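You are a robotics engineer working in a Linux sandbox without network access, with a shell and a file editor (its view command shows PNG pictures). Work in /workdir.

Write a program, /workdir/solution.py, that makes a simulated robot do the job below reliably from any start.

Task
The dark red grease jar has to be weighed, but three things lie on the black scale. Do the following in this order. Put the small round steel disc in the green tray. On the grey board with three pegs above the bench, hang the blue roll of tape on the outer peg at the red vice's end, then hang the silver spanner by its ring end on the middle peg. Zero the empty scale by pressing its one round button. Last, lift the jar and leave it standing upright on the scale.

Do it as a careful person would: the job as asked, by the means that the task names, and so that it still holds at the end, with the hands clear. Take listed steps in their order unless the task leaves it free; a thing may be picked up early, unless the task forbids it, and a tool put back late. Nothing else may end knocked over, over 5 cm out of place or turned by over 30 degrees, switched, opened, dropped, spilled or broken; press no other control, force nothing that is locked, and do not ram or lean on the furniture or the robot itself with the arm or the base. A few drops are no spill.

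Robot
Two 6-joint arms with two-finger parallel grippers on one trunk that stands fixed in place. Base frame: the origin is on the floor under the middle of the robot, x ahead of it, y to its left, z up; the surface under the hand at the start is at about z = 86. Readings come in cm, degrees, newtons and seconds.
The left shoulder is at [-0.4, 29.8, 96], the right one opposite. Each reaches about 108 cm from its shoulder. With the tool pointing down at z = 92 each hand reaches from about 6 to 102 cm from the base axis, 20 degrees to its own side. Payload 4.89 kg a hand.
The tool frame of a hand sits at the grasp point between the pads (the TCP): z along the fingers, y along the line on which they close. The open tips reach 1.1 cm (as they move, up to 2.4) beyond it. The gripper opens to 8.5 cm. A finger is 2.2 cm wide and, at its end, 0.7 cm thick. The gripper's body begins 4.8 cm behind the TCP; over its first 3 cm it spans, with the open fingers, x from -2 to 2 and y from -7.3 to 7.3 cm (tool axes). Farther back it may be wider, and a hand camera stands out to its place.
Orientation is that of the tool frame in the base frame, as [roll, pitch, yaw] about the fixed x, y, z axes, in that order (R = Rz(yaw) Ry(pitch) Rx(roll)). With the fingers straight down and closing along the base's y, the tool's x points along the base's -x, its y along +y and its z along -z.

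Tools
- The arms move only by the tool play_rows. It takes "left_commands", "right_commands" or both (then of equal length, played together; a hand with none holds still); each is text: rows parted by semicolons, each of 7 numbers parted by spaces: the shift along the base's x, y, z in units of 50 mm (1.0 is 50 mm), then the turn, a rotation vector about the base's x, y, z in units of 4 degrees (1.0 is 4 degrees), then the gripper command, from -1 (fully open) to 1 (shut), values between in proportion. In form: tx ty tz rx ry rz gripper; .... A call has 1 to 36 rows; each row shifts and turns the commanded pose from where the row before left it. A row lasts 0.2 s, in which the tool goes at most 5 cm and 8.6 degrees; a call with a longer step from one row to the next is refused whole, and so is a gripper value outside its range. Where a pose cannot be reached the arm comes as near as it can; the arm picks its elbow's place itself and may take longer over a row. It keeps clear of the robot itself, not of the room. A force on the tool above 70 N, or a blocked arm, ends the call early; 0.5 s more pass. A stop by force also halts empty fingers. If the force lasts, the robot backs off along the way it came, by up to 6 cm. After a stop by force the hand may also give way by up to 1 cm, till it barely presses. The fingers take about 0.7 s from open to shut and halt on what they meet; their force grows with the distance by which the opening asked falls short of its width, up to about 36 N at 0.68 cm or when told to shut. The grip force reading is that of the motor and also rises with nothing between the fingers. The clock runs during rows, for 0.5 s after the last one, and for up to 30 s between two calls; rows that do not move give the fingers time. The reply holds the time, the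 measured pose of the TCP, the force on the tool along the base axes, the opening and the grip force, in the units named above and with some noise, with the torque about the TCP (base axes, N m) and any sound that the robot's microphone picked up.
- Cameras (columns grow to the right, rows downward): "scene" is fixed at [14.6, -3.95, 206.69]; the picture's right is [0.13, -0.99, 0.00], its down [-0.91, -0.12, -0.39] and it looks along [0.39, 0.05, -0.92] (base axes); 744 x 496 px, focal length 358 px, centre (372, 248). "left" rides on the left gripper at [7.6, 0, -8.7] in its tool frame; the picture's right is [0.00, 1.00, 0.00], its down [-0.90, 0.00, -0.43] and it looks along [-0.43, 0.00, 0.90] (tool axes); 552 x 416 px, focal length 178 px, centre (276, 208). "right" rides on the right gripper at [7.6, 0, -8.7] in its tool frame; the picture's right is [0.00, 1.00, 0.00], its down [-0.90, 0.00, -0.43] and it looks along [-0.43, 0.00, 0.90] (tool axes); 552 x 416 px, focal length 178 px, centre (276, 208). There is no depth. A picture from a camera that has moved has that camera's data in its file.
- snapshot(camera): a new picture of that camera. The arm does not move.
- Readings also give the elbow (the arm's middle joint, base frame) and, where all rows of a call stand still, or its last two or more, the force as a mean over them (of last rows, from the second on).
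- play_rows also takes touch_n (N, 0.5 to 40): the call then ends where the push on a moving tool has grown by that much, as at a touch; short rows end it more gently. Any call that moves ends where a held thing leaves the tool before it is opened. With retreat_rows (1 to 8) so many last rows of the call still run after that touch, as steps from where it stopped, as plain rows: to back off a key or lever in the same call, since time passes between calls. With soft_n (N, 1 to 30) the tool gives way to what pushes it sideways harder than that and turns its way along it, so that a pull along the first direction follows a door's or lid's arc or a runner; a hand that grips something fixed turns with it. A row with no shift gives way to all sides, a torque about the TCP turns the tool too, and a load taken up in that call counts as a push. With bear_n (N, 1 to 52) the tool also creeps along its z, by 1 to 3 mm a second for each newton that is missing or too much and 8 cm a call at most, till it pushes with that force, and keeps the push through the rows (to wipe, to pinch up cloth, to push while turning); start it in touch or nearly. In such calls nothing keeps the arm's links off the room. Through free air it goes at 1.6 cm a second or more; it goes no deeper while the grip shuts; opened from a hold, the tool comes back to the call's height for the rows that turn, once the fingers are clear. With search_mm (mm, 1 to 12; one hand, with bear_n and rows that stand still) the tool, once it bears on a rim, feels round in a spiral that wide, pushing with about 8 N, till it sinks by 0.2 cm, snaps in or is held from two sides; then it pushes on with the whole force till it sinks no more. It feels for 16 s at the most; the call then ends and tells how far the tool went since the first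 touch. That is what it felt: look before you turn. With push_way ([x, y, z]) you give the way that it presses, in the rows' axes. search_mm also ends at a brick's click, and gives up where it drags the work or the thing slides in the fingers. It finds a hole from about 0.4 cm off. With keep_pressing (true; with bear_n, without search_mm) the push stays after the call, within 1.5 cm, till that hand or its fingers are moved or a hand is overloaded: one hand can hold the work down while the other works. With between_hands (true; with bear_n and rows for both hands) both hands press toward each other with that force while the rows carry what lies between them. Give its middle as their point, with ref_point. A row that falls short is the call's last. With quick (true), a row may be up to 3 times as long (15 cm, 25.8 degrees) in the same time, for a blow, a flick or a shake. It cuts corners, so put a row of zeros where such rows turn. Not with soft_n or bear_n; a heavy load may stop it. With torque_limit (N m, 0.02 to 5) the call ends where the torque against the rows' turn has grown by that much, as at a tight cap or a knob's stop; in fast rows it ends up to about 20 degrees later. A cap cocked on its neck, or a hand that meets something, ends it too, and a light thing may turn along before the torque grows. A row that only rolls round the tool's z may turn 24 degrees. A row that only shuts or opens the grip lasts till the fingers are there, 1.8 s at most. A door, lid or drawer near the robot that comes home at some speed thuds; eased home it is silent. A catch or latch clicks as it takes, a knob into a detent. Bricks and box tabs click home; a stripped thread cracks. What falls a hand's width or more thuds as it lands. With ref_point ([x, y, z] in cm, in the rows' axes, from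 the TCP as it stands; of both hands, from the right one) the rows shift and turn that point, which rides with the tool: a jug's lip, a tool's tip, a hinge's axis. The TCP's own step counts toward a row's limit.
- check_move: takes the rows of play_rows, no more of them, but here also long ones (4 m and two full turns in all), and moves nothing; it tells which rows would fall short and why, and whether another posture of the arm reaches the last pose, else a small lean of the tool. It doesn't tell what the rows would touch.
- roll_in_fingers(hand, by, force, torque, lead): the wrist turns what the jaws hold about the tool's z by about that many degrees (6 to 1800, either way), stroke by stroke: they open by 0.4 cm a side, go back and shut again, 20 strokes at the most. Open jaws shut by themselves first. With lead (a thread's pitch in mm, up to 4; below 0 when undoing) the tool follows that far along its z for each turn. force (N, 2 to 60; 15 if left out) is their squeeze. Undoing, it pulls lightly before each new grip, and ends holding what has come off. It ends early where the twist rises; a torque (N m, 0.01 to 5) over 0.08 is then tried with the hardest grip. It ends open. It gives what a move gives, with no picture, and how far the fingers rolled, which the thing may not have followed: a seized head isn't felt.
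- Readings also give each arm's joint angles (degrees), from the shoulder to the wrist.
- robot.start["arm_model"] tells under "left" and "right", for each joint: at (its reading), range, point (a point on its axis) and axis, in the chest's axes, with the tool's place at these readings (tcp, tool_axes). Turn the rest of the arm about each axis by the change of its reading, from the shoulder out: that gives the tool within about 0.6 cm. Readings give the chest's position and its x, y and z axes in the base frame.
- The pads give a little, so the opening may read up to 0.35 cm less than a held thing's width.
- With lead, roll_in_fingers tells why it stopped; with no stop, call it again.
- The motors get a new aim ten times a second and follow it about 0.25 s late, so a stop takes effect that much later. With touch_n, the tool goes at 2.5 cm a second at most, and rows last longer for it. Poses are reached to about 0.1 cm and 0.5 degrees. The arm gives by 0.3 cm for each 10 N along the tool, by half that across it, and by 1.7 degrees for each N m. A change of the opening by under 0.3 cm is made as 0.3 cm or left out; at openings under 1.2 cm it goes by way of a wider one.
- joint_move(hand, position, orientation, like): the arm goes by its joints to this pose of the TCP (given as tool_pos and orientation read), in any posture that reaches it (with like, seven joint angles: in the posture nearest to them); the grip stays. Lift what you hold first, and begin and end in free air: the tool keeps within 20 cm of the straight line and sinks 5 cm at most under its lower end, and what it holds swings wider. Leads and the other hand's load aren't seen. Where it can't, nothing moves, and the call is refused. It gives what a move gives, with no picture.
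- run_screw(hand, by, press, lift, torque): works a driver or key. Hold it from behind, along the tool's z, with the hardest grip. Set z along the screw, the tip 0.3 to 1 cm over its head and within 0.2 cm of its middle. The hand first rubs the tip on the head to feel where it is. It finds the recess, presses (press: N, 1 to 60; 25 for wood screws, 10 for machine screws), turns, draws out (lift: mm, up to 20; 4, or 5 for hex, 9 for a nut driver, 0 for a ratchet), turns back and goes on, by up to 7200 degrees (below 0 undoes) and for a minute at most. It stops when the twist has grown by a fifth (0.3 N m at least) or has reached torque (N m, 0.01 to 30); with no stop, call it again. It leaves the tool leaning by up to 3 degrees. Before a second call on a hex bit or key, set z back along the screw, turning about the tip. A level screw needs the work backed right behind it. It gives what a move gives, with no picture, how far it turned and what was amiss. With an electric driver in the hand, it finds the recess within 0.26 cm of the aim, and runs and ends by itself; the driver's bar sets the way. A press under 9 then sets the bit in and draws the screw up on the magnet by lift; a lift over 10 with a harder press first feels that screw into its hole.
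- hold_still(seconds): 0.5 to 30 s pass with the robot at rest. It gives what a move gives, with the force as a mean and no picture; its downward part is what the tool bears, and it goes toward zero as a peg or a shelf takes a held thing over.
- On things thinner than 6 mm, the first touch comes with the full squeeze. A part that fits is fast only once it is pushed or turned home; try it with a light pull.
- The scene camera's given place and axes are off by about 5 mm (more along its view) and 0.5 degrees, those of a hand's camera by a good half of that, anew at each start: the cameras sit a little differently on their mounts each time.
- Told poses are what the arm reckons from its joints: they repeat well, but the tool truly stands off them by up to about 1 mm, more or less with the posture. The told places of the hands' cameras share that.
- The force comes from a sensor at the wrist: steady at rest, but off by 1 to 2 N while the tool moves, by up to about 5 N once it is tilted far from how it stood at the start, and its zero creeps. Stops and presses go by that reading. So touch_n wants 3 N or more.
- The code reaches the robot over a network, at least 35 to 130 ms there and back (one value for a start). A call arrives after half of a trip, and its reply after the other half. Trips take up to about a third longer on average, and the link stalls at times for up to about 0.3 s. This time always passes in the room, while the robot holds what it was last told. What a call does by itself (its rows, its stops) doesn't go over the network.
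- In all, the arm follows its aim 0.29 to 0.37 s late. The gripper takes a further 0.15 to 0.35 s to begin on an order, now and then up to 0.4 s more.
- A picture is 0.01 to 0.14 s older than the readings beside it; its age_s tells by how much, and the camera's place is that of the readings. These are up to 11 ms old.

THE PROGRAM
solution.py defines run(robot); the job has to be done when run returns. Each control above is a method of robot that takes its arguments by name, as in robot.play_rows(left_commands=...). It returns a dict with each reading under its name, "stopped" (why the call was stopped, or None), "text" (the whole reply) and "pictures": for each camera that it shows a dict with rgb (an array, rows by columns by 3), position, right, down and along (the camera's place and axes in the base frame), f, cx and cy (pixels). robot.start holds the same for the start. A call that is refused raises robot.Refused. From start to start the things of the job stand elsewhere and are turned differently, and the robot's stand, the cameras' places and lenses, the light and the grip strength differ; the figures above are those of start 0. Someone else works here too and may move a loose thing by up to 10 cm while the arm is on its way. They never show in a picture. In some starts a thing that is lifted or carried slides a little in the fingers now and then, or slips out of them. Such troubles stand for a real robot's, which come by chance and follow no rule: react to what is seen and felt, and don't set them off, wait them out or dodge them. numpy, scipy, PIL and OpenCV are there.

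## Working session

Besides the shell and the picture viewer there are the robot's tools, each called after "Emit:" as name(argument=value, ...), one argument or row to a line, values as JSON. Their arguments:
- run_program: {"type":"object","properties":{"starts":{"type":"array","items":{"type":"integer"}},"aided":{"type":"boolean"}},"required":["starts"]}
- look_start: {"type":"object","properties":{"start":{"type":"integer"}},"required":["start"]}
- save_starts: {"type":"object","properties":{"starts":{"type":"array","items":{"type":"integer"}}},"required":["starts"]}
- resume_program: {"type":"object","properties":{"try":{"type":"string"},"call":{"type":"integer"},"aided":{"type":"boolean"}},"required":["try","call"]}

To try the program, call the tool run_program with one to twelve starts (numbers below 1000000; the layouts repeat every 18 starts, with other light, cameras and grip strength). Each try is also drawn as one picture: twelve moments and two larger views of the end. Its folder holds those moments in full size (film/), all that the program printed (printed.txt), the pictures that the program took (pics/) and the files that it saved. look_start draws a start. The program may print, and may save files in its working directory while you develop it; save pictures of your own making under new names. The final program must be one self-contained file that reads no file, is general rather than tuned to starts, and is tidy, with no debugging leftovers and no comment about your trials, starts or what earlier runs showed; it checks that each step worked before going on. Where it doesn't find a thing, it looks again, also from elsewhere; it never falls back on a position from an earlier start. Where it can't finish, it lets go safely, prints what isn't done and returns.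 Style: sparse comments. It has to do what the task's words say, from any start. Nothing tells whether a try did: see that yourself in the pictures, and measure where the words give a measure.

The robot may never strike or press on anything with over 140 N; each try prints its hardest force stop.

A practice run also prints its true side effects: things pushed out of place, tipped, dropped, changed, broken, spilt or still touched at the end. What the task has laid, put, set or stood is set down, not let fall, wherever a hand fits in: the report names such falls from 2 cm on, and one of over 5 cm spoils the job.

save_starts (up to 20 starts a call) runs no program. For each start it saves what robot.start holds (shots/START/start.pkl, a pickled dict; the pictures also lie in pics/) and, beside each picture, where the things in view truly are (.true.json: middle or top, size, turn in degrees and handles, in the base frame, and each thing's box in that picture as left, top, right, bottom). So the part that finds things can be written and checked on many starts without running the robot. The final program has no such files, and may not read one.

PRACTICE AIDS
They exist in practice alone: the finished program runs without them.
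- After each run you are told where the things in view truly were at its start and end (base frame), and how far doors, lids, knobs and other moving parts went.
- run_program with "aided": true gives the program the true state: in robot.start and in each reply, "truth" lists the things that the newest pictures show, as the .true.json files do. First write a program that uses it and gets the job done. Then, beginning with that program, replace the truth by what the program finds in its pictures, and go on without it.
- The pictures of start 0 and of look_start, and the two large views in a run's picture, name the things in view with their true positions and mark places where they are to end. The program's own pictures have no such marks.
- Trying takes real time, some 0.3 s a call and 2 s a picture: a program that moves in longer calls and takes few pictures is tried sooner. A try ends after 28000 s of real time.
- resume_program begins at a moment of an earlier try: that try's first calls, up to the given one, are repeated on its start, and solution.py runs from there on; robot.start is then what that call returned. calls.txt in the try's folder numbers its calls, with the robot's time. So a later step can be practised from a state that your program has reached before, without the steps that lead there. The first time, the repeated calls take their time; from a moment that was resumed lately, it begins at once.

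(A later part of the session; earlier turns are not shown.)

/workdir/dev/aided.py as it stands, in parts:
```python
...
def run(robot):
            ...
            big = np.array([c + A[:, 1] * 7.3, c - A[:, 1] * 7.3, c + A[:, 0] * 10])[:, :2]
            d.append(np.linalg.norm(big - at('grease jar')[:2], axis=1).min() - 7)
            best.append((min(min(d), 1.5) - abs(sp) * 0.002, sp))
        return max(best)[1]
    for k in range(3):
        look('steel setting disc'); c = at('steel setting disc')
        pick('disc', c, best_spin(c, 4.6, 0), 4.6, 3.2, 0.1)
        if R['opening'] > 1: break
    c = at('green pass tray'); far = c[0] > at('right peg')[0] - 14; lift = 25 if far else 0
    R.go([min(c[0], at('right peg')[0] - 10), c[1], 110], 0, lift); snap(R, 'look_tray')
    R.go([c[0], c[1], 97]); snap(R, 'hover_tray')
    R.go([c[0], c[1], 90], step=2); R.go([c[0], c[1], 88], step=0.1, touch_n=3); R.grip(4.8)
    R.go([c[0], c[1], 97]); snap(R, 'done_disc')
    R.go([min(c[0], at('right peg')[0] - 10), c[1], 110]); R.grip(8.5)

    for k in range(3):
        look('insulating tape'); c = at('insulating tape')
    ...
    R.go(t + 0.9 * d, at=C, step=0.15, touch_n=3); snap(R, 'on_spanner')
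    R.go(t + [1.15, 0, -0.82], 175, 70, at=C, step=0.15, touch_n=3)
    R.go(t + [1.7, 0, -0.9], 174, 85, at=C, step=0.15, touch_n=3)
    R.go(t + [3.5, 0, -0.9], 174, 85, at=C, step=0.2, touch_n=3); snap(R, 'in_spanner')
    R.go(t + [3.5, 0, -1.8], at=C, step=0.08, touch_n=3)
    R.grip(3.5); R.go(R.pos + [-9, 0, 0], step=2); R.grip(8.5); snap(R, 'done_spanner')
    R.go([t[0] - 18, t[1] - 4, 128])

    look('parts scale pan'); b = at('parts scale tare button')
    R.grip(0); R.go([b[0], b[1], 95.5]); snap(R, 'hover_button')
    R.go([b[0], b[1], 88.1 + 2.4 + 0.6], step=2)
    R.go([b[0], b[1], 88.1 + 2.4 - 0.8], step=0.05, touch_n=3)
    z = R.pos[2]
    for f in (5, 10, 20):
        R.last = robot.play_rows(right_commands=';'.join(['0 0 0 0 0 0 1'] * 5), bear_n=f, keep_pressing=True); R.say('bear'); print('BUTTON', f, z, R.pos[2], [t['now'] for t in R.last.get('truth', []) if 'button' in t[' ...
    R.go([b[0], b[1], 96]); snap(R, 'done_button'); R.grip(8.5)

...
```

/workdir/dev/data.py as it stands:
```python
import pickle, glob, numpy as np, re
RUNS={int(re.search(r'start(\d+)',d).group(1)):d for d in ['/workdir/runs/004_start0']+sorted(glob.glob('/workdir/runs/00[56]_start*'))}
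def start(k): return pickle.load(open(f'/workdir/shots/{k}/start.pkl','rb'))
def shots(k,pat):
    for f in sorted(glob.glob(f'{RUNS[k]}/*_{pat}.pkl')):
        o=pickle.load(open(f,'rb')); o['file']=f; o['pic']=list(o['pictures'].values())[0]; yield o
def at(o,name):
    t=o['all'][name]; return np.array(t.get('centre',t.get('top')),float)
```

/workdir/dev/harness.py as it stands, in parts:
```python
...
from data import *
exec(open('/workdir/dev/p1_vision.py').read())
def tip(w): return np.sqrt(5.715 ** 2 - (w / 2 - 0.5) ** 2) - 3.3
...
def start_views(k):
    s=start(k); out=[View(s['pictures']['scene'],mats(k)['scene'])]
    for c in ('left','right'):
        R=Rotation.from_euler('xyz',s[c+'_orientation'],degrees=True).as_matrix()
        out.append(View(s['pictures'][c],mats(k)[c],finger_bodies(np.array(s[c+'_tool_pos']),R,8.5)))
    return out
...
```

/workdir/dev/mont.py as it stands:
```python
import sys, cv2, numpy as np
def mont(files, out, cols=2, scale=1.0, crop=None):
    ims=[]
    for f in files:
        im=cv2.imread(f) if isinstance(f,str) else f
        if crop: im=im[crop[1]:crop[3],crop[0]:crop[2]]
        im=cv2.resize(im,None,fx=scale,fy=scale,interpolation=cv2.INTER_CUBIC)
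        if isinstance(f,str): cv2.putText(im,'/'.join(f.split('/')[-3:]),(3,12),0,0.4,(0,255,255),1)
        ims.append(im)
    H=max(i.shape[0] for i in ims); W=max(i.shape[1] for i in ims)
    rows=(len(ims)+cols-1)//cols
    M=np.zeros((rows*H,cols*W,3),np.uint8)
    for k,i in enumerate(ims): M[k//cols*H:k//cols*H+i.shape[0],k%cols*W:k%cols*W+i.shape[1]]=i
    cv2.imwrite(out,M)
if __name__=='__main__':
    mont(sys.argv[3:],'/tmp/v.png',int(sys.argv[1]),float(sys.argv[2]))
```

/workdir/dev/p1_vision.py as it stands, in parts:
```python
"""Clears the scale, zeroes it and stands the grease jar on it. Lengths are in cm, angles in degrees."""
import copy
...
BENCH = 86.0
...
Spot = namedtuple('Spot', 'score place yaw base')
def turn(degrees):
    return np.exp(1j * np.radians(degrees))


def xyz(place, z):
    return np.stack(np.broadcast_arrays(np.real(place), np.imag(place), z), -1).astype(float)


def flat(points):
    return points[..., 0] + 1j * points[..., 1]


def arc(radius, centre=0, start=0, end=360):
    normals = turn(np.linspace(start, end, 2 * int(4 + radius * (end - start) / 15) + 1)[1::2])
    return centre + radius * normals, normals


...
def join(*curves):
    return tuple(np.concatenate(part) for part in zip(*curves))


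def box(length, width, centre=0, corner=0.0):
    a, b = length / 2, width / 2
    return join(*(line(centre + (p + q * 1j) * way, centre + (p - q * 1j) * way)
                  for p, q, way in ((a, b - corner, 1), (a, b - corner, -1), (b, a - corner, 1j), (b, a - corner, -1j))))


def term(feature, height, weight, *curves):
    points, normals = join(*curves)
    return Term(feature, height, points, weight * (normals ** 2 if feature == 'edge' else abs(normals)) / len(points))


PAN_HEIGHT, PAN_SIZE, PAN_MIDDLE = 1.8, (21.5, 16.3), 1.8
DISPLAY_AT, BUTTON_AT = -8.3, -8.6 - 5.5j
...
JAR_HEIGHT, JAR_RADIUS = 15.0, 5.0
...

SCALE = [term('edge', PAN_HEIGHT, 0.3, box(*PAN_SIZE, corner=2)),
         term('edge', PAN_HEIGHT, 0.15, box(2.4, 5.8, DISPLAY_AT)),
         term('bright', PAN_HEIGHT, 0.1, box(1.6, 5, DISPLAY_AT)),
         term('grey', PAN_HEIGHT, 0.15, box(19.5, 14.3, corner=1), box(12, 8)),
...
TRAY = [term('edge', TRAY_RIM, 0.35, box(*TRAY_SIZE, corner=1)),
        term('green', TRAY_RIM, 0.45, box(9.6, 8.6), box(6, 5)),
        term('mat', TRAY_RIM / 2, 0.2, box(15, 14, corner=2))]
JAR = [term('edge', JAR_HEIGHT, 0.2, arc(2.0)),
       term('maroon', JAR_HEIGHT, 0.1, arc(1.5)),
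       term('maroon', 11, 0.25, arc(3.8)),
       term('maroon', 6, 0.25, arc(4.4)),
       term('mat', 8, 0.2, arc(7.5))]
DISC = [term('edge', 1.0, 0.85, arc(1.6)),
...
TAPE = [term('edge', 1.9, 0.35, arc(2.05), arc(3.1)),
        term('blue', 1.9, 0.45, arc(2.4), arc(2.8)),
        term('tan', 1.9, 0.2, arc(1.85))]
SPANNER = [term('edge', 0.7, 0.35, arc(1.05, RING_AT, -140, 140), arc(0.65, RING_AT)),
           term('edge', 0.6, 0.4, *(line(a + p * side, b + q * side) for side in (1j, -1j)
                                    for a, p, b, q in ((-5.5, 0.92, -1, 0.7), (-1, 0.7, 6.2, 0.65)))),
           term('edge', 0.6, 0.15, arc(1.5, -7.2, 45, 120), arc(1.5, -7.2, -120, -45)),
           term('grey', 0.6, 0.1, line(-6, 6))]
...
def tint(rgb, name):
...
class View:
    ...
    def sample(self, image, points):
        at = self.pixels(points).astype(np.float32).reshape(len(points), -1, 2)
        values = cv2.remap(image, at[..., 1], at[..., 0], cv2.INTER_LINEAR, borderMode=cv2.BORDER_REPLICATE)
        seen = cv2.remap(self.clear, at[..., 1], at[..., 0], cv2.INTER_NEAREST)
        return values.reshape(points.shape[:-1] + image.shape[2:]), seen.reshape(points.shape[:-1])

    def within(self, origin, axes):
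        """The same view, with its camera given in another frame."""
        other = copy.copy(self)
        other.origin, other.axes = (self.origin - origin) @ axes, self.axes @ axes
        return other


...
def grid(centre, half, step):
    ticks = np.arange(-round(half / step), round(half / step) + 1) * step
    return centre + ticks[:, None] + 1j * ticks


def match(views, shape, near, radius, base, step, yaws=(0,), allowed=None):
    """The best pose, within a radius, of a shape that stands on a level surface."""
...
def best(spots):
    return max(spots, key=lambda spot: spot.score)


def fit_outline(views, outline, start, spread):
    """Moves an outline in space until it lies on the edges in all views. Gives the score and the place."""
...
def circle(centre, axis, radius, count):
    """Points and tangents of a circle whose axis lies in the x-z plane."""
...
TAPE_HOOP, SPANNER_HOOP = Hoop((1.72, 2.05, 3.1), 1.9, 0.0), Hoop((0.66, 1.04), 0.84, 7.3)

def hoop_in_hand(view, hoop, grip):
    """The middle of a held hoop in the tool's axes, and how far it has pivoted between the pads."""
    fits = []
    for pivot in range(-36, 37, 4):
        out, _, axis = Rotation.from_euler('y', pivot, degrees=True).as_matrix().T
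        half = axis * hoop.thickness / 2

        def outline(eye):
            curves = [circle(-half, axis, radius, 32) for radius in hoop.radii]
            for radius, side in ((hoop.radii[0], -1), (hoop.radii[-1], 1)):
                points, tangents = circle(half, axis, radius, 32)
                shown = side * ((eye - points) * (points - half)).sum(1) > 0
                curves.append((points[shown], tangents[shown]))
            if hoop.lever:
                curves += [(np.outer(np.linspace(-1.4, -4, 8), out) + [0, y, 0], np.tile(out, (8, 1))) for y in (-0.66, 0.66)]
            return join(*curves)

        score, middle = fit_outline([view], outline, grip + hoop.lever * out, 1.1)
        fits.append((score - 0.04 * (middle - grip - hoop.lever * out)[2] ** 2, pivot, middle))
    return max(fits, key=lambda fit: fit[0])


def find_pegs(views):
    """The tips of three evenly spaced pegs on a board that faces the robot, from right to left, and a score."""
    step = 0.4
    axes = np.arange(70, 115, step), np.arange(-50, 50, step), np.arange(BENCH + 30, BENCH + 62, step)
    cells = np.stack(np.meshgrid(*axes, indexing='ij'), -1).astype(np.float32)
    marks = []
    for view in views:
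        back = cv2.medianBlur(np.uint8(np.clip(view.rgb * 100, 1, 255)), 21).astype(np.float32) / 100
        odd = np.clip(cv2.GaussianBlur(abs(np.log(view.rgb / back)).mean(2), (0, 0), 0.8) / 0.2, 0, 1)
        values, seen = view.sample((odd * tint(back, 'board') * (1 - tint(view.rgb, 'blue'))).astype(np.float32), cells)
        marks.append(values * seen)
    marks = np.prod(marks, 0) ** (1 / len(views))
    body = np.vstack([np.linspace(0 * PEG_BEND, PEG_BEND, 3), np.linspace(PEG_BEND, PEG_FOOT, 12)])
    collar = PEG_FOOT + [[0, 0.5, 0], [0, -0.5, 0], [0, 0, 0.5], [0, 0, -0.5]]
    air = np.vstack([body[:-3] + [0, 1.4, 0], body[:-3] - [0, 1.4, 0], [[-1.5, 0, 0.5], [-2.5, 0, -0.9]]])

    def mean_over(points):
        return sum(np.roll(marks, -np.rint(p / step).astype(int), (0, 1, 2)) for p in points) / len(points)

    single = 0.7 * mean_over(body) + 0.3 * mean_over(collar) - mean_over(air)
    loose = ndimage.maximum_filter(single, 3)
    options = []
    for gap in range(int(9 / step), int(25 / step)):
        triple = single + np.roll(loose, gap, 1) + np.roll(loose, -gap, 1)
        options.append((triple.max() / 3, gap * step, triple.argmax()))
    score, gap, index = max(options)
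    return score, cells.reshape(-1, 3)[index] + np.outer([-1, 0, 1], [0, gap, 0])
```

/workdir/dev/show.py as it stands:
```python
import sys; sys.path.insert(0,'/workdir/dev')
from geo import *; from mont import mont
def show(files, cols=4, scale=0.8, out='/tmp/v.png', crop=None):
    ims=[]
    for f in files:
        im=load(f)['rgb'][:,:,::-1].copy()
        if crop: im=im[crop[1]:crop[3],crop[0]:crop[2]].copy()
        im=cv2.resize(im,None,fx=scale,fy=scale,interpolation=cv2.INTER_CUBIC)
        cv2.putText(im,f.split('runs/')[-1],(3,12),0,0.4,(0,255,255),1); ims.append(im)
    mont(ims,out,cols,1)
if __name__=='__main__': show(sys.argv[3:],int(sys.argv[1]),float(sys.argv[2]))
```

View /tmp/v.png

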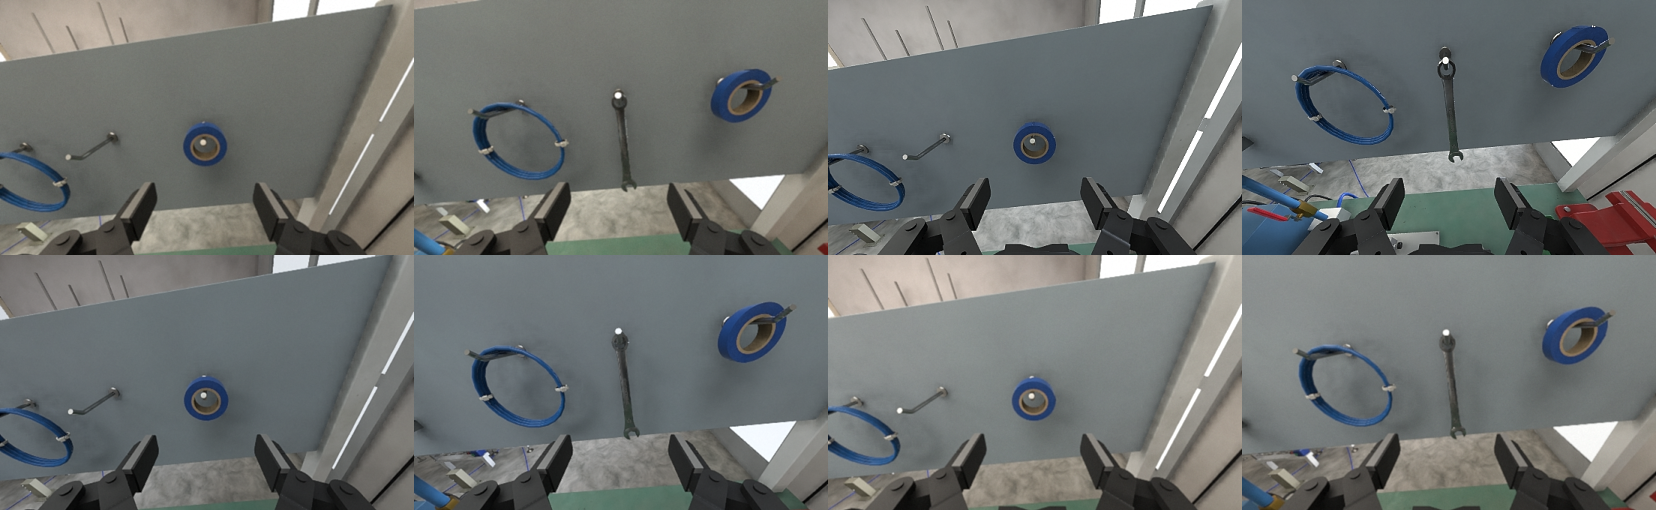

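View /tmp/v2.png

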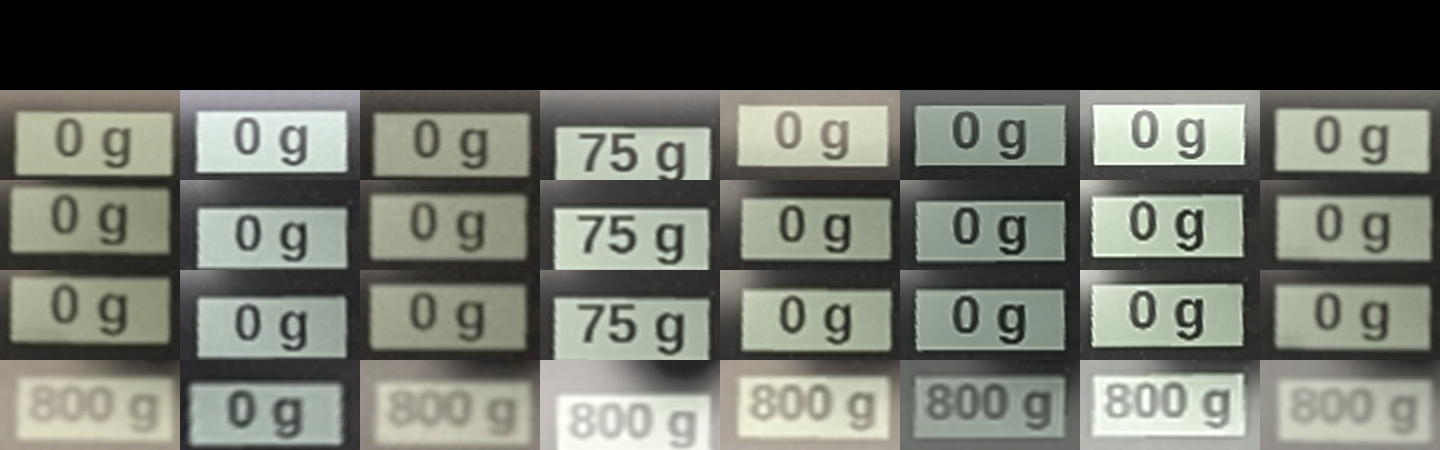

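```bash
cd /workdir; python dev/show.py 3 1 runs/005_start7/*done_button.pkl runs/005_start7/*look_jar.pkl runs/005_start7/*held_jar.pkl runs/005_start7/*over_scale.pkl runs/005_start7/*done_jar.pkl runs/006_start12/*done_button.pkl; grep -n -A12 "BUTTON 5" runs/005_start7/printed.txt | cut -c1-130
```

```text
77:BUTTON 5 90.24 90.17 [0.17]
78-169.9 bear [23.7, -20.53, 90.13] j6 21.9 F [-0.9, -1.7, 9.8] op 0.0 35.3  
79-BUTTON 10 90.24 90.13 [0.2]
80-171.6 bear [23.72, -20.53, 90.11] j6 21.9 F [-3.3, -3.4, 18.4] op 0.0 34.5  
81-BUTTON 20 90.24 90.11 [0.2]
82-172.8 go [ 23.7 -20.5  96.    0.    0. ] [23.7, -20.51, 95.37] j6 21.4 F [1.3, 0.2, 0.2] op 0.0 35.4  
83-174.9 grip [23.7, -20.51, 95.38] j6 21.4 F [1.3, 0.3, 0.1] op 8.52 0.1  
84-176.7 go [ 23.7 -20.5 112.    0.    0. ] [23.75, -20.53, 111.96] j6 21.8 F [1.5, 0.0, -0.5] op 8.52 0.1  
85-179.0 go [ 44.6   1.  114.    0.    0. ] [44.6, 1.05, 113.95] j6 34.9 F [0.8, -0.2, 0.6] op 8.52 0.2  
86-180.5 grip [44.59, 1.01, 113.93] j6 34.9 F [1.6, -0.4, 0.5] op 6.52 0.0  
87-181.9 go [ 37.   1. 108.   0.   0.] [37.02, 1.05, 108.0] j6 39.3 F [2.0, -0.3, 1.0] op 6.52 0.0  
88-185.4 go [ 37.     1.   101.76   0.     0.  ] [37.03, 1.06, 101.8] j6 39.8 F [0.4, -0.2, 0.5] op 6.52 0.1  
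89-187.6 grip [37.01, 1.04, 101.79] j6 39.8 F [-0.4, -0.2, 2.6] op 3.96 44.7  
```

View /tmp/v.png

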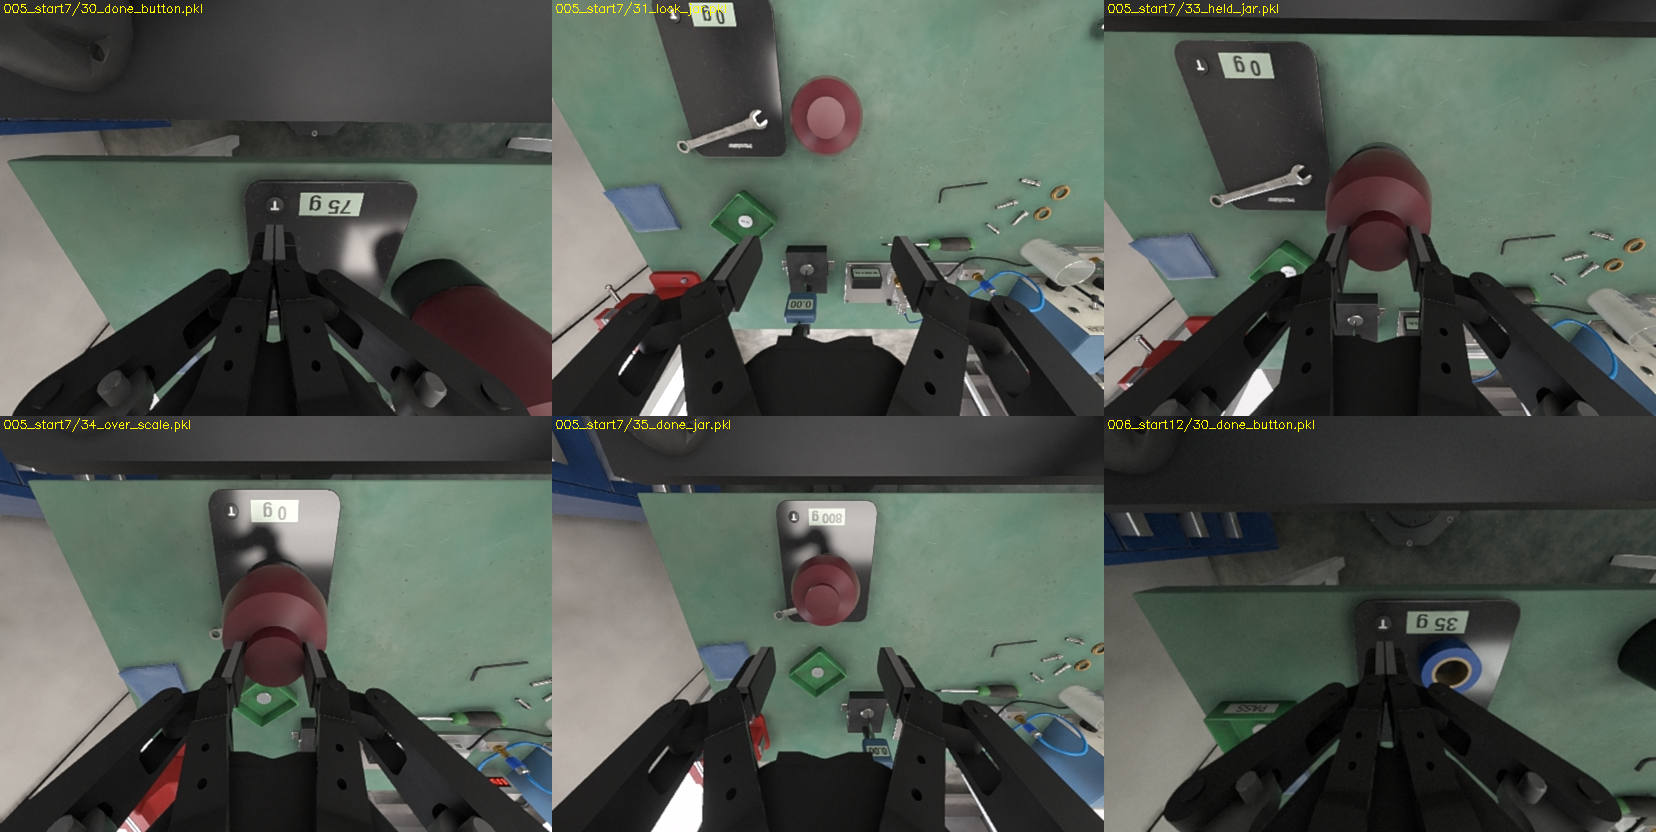

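```bash
cd /workdir; cat > /tmp/t9.py <<'E'
exec(open('/workdir/dev/harness.py').read())
from mont import mont
def heights(views,cells):
    levels=np.arange(0,25.)
    space=xyz(cells[...,None],BENCH+levels); free=np.zeros(space.shape[:-1],bool)
    for view in views:
        bare=cv2.erode(cv2.medianBlur(np.uint8(tint(view.rgb,'mat')>0.4),5),np.ones((5,5)))
        ground=view.origin+(space-view.origin)*((BENCH-view.origin[2])/(space[...,2:]-view.origin[2]))
        v,seen=view.sample(bare,space); free|=(v*seen>0)
    rows=np.argwhere(free[...,0]); bench=np.zeros(cells.shape,np.uint8); cv2.fillConvexPoly(bench,cv2.convexHull(rows[:,::-1].astype(np.int32)),1)
    return np.cumprod(~free,2).sum(2)*bench
ims=[]
for k in (0,1,3,5,7,8,10,13):
    S=list(shots(k,'survey')); V=start_views(k)+[view(k,o) for o in S]; cells=grid(60,52,1.0); H=heights(V,cells)
    im=cv2.applyColorMap(np.uint8(H*10),cv2.COLORMAP_TURBO); im=cv2.resize(im,None,fx=4,fy=4,interpolation=cv2.INTER_NEAREST)
    for n in ('gauge plunger','grease jar','parts scale pan','green pass tray'):
        p=at(S[-1],n); cv2.putText(im,n[:6],(int((p[1]+52)*4)-20,int((p[0]-8)*4)),0,.45,(255,255,255))
    ims.append(im)
mont(ims,'/tmp/v.png',4,1)
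E
python /tmp/t9.py
```

```text
(no output)
```

View /tmp/v.png

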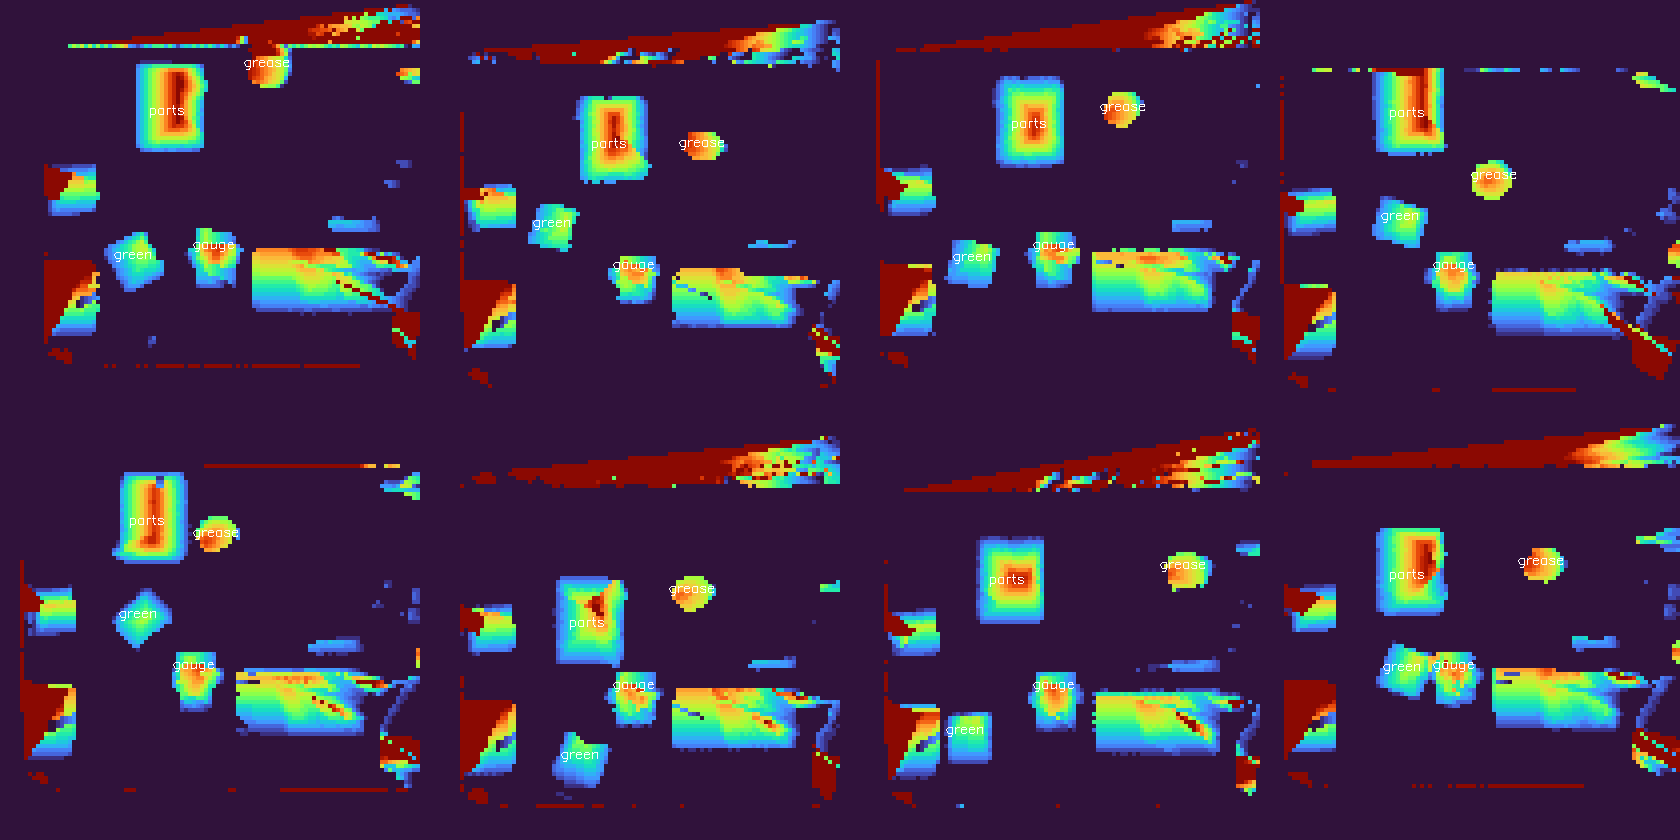

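```bash
cd /workdir; python - <<'E'
s=open('dev/p1_vision.py').read()
s=s.replace("""JAR = [term('edge', JAR_HEIGHT, 0.2, arc(2.0)),
       term('maroon', JAR_HEIGHT, 0.1, arc(1.5)),
       term('maroon', 11, 0.25, arc(3.8)),
       term('maroon', 6, 0.25, arc(4.4)),
       term('mat', 8, 0.2, arc(7.5))]""","""JAR = [term('edge', JAR_HEIGHT, 0.3, arc(2.0)),
       term('edge', 11.3, 0.1, arc(4.1)),
       term('maroon', JAR_HEIGHT, 0.1, arc(1.5)),
       term('maroon', 11, 0.25, arc(3.8)),
       term('maroon', 6, 0.2, arc(4.2)),
       term('maroon', JAR_HEIGHT, -0.25, arc(7.5))]""")
s=s.replace("""SCALE = [term('edge', PAN_HEIGHT, 0.3, box(*PAN_SIZE, corner=2)),
         term('edge', PAN_HEIGHT, 0.15, box(2.4, 5.8, DISPLAY_AT)),
""","""DISPLAY = [term('edge', PAN_HEIGHT, 1.0, box(2.4, 6.0))]
SCALE = [term('edge', PAN_HEIGHT, 0.3, box(*PAN_SIZE, corner=2)),
         term('edge', PAN_HEIGHT, 0.15, box(2.4, 6.0, DISPLAY_AT)),
""")
a=s.index('def hoop_in_hand'); b=s.index('def find_pegs')
s=s[:a]+'''Hold = namedtuple('Hold', 'score middle pivot')


def fit_hoop(view, hoop, start, pivot, spread):
    """A held hoop, in the tool's axes, that has pivoted between the pads by the given angle."""
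    out, _, axis = Rotation.from_euler('y', pivot, degrees=True).as_matrix().T
    half = axis * hoop.thickness / 2

    def outline(eye):
        curves = [circle(-half, axis, radius, 32) for radius in hoop.radii]
        for radius, side in ((hoop.radii[0], -1), (hoop.radii[-1], 1)):
            points, tangents = circle(half, axis, radius, 32)
            shown = side * ((eye - points) * (points - half)).sum(1) > 0
            curves.append((points[shown], tangents[shown]))
        if hoop.lever:
            shaft = np.outer(np.linspace(-1.4, -4, 8), out)
            curves += [(shaft + [0, y, 0], np.tile(out, (8, 1))) for y in (-0.66, 0.66)]
        return join(*curves)

    return Hold(*fit_outline([view], outline, start, spread), pivot)


def track_hoop(view, hoop, last, turns, spread):
    """How a hoop sits in the fingers now; of like fits, the one nearest to how it sat before."""
    def reach(pivot):
        return hoop.lever * np.array([np.cos(np.radians(pivot)), 0, -np.sin(np.radians(pivot))])

    holds = [fit_hoop(view, hoop, last.middle - reach(last.pivot) + reach(pivot), pivot, spread)
             for pivot in last.pivot + np.arange(-turns, turns + 1, 4)]
    return max(holds, key=lambda hold: hold.score - 0.05 * (hold.middle - last.middle)[2] ** 2
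               - 1e-4 * (hold.pivot - last.pivot) ** 2)


def text_width(view, scale):
    """How wide the writing on the scale's display is."""
    panel = match([view], DISPLAY, scale.place + DISPLAY_AT * turn(scale.yaw), 1.5, scale.base, 0.08, (scale.yaw,))
    across = np.linspace(-2.7, 2.7, 109)
    cells = panel.place + (np.linspace(-0.7, 0.8, 16)[:, None] + 1j * across) * turn(scale.yaw)
    shade = view.sample(view.rgb, xyz(cells, scale.base + PAN_HEIGHT))[0].mean(2)
    paper = ndimage.maximum_filter1d(shade.max(0), 15)
    ink = 1 - np.sort(shade, 0)[:3].mean(0) / paper
    return np.ptp(across[ink >= 0.5 * ink.max()]) if panel.score > 0.45 else None


'''+s[b:]
open('dev/p1_vision.py','w').write(s)
E
cat > /tmp/t10.py <<'E'
exec(open('/workdir/dev/harness.py').read())
np.set_printoptions(precision=2,suppress=True,linewidth=170)
for pat in ('look_pan','hover_button','done_button','over_scale','done_jar'):
    out=[]
    for k in RUNS:
        o=next(shots(k,pat),None)
        if o: w=text_width(view(k,o),Spot(1,flat(at(o,'parts scale pan'))-1.8,0,BENCH)); out.append(w or -1)
    print(pat,np.array(out))
B=np.array([[0,0,-1.],[0,1,0],[1,0,0]])
for pat,shape,peg,dz,yaws in (('done_tape',TAPE,'right peg',-1.4,(0,)),('done_spanner',SPANNER,'middle peg',-7.9,np.arange(-15,16,3)),('done_tape',SPANNER,'middle peg',-7.9,np.arange(-15,16,3))):
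    out=[]
    for k in RUNS:
        o=next(shots(k,pat)); p=at(o,peg)+[-4.2,0,.6]+[0,0,-.95]; v=view(k,o).within(p,B)
        out.append(best(match([v],shape,dz,2.5,-d,.12,yaws) for d in (2.5,4,5.5)).score)
    print(pat,np.array(out))
for pat in ('look_jar','hover_jar','done_jar'):
    out=[]
    for k in RUNS:
        o=next(shots(k,pat),None)
        if o: c=flat(at(o,'grease jar')); s=match([view(k,o)],JAR,c,8,87.8 if pat[0]=='d' else BENCH,.15); out.append((s.score,abs(s.place-c)))
    print(pat,np.array(out).T)
out=[]
for k in range(0,18,2):
    V=start_views(k); j=match(V,JAR,55,50,BENCH,0.4); out.append((j.score,match(V,JAR,55,50,BENCH,0.4,allowed=lambda c:abs(c-j.place)>10).score,match(V[:1],JAR,55,50,BENCH,0.4).score,match(V[:1],TRAY,60,50,BENCH,0.4,np.arange(0,180,10)).score))
print(np.array(out).T)
for k in (1,2,4,5,6,9,10,12,14,15):
    H=SPANNER_HOOP._replace(lever=7.3 if k>9 else 5.85); h=Hold(0,np.array([H.lever,0,tip(1.3)-.45]),0); out=[]
    V=[view(k,o).within(o['tool'],o['axes']) for o in list(shots(k,'peg_spanner'))[1:2]+list(shots(k,'aim_spanner'))+list(shots(k,'on_spanner'))+list(shots(k,'in_spanner'))]
    h=track_hoop(V[0],H,h,20,1.1); out.append('%.2f %3d %s'%(h.score,h.pivot,h.middle)); h=track_hoop(V[1],H,h,8,.6); out.append('%.2f %3d %s'%(h.score,h.pivot,h.middle))
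    print(k,*out,[round(float(fit_hoop(v,H,h.middle,h.pivot,.25).score),2) for v in V[2:]])
E
python /tmp/t10.py
```

```text
look_pan [2.8  2.9  4.05 2.8  4.1  2.9  2.85 3.9  2.85 2.85 3.95 2.85 2.9  2.85 2.85]
hover_button [2.8  2.95 4.1  2.75 4.1  2.9  2.8  3.9  2.75 2.8  3.9  2.85 2.9  2.8  2.85]
done_button [2.8  2.95 4.1  2.75 4.15 2.85 2.8  3.85 2.75 2.85 4.   2.85 2.9  2.8  2.85]
over_scale [2.8  2.95 2.8  2.9  2.95 2.9  2.85 2.85 2.8  2.85 2.85 2.8  2.85 2.8  2.85]
done_jar [ 4.85  5.05  4.95  2.9   4.9   5.    4.95  4.95  4.85  4.85 -1.    4.8   5.    2.9   5.  ]
done_tape [0.61 0.6  0.61 0.61 0.53 0.67 0.58 0.63 0.63 0.59 0.57 0.06 0.55 0.56 0.54 0.65]Traceback (most recent call last):
  File "/tmp/t10.py", line 13, in <module>
    o=next(shots(k,pat)); p=at(o,peg)+[-4.2,0,.6]+[0,0,-.95]; v=view(k,o).within(p,B)
StopIteration
```

```bash
cd /workdir; python - <<'E'
s=open('/tmp/t10.py').read()
s=s.replace("for pat in ('look_pan','hover_button','done_button','over_scale','done_jar'):","for pat in ():")
s=s.replace("o=next(shots(k,pat)); p=at","o=next(shots(k,pat),None)\n        if o is None: continue\n        p=at")
open('/tmp/t10.py','w').write(s)
E
python /tmp/t10.py
```

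```text
done_tape [0.61 0.6  0.61 0.61 0.53 0.67 0.58 0.63 0.63 0.59 0.57 0.06 0.55 0.56 0.54 0.65]
done_spanner [0.58 0.54 0.57 0.56 0.23 0.61 0.6  0.22 0.56 0.61 0.5  0.49 0.59 0.63 0.6 ]
done_tape [0.17 0.23 0.22 0.18 0.2  0.18 0.21 0.17 0.2  0.16 0.13 0.17 0.18 0.17 0.2  0.15]
look_jar [[0.83 0.81 0.85 0.86 0.81 0.82 0.82 0.83 0.85 0.75 0.83 0.84 0.83 0.84 0.84]
 [0.27 0.23 0.21 0.08 0.38 0.11 0.1  0.51 0.28 0.15 0.32 0.24 0.21 0.11 0.14]]
hover_jar [[0.72 0.66 0.68 0.73 0.65 0.7  0.67 0.67 0.68 0.67 0.74 0.67 0.7  0.7  0.7 ]
 [0.53 1.04 0.43 0.13 0.33 0.45 0.44 0.3  0.44 0.46 0.43 0.59 0.18 0.29 0.61]]
done_jar [[0.74 0.72 0.79 0.63 0.73 0.73 0.7  0.73 0.68 0.69 0.68 0.7  0.73 0.53 0.72]
 [0.38 0.41 1.1  0.71 0.69 0.19 0.1  0.79 0.27 0.13 1.7  0.34 0.11 2.94 0.33]]
[[0.64 0.62 0.65 0.64 0.56 0.6  0.7  0.59 0.71]
 [0.11 0.13 0.18 0.13 0.11 0.13 0.2  0.14 0.13]
 [0.79 0.73 0.7  0.75 0.78 0.7  0.73 0.66 0.72]
 [0.84 0.87 0.78 0.85 0.88 0.89 0.86 0.89 0.9 ]]
1 0.59  -8 [ 5.71 -0.11  1.57] 0.48  -8 [ 5.71 -0.1   1.46] [0.48, 0.55]
2 0.51  -8 [5.6  0.09 2.03] 0.46  -8 [5.7  0.1  1.78] [0.47, 0.41]
4 0.54   0 [ 5.43 -0.22  1.46] 0.49   8 [ 5.33 -0.15  1.13] [0.23, 0.1]
5 0.52   4 [5.53 0.07 1.58] 0.47   0 [5.46 0.05 1.75] [0.48, 0.54]
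6 0.53  -4 [5.81 0.   1.69] 0.47  -8 [ 5.71 -0.01  1.82] [0.47, 0.52]
9 0.53  -8 [ 5.49 -0.09  1.77] 0.46  -8 [ 5.44 -0.08  1.91] [0.45, 0.5]
10 0.51   8 [ 6.7  -0.09  1.19] 0.49   8 [ 6.72 -0.14  1.19] [0.48, 0.48]
12 0.61   0 [7.1  0.24 1.85] 0.55   0 [7.21 0.34 1.72] [0.58, 0.36]
14 0.61   0 [ 7.37 -0.09  1.08] 0.56   4 [ 7.44 -0.1   1.23] [0.6, 0.39]
15 0.57   0 [ 6.95 -0.26  1.85] 0.54   0 [ 6.96 -0.23  1.91] [0.55, 0.34]
```

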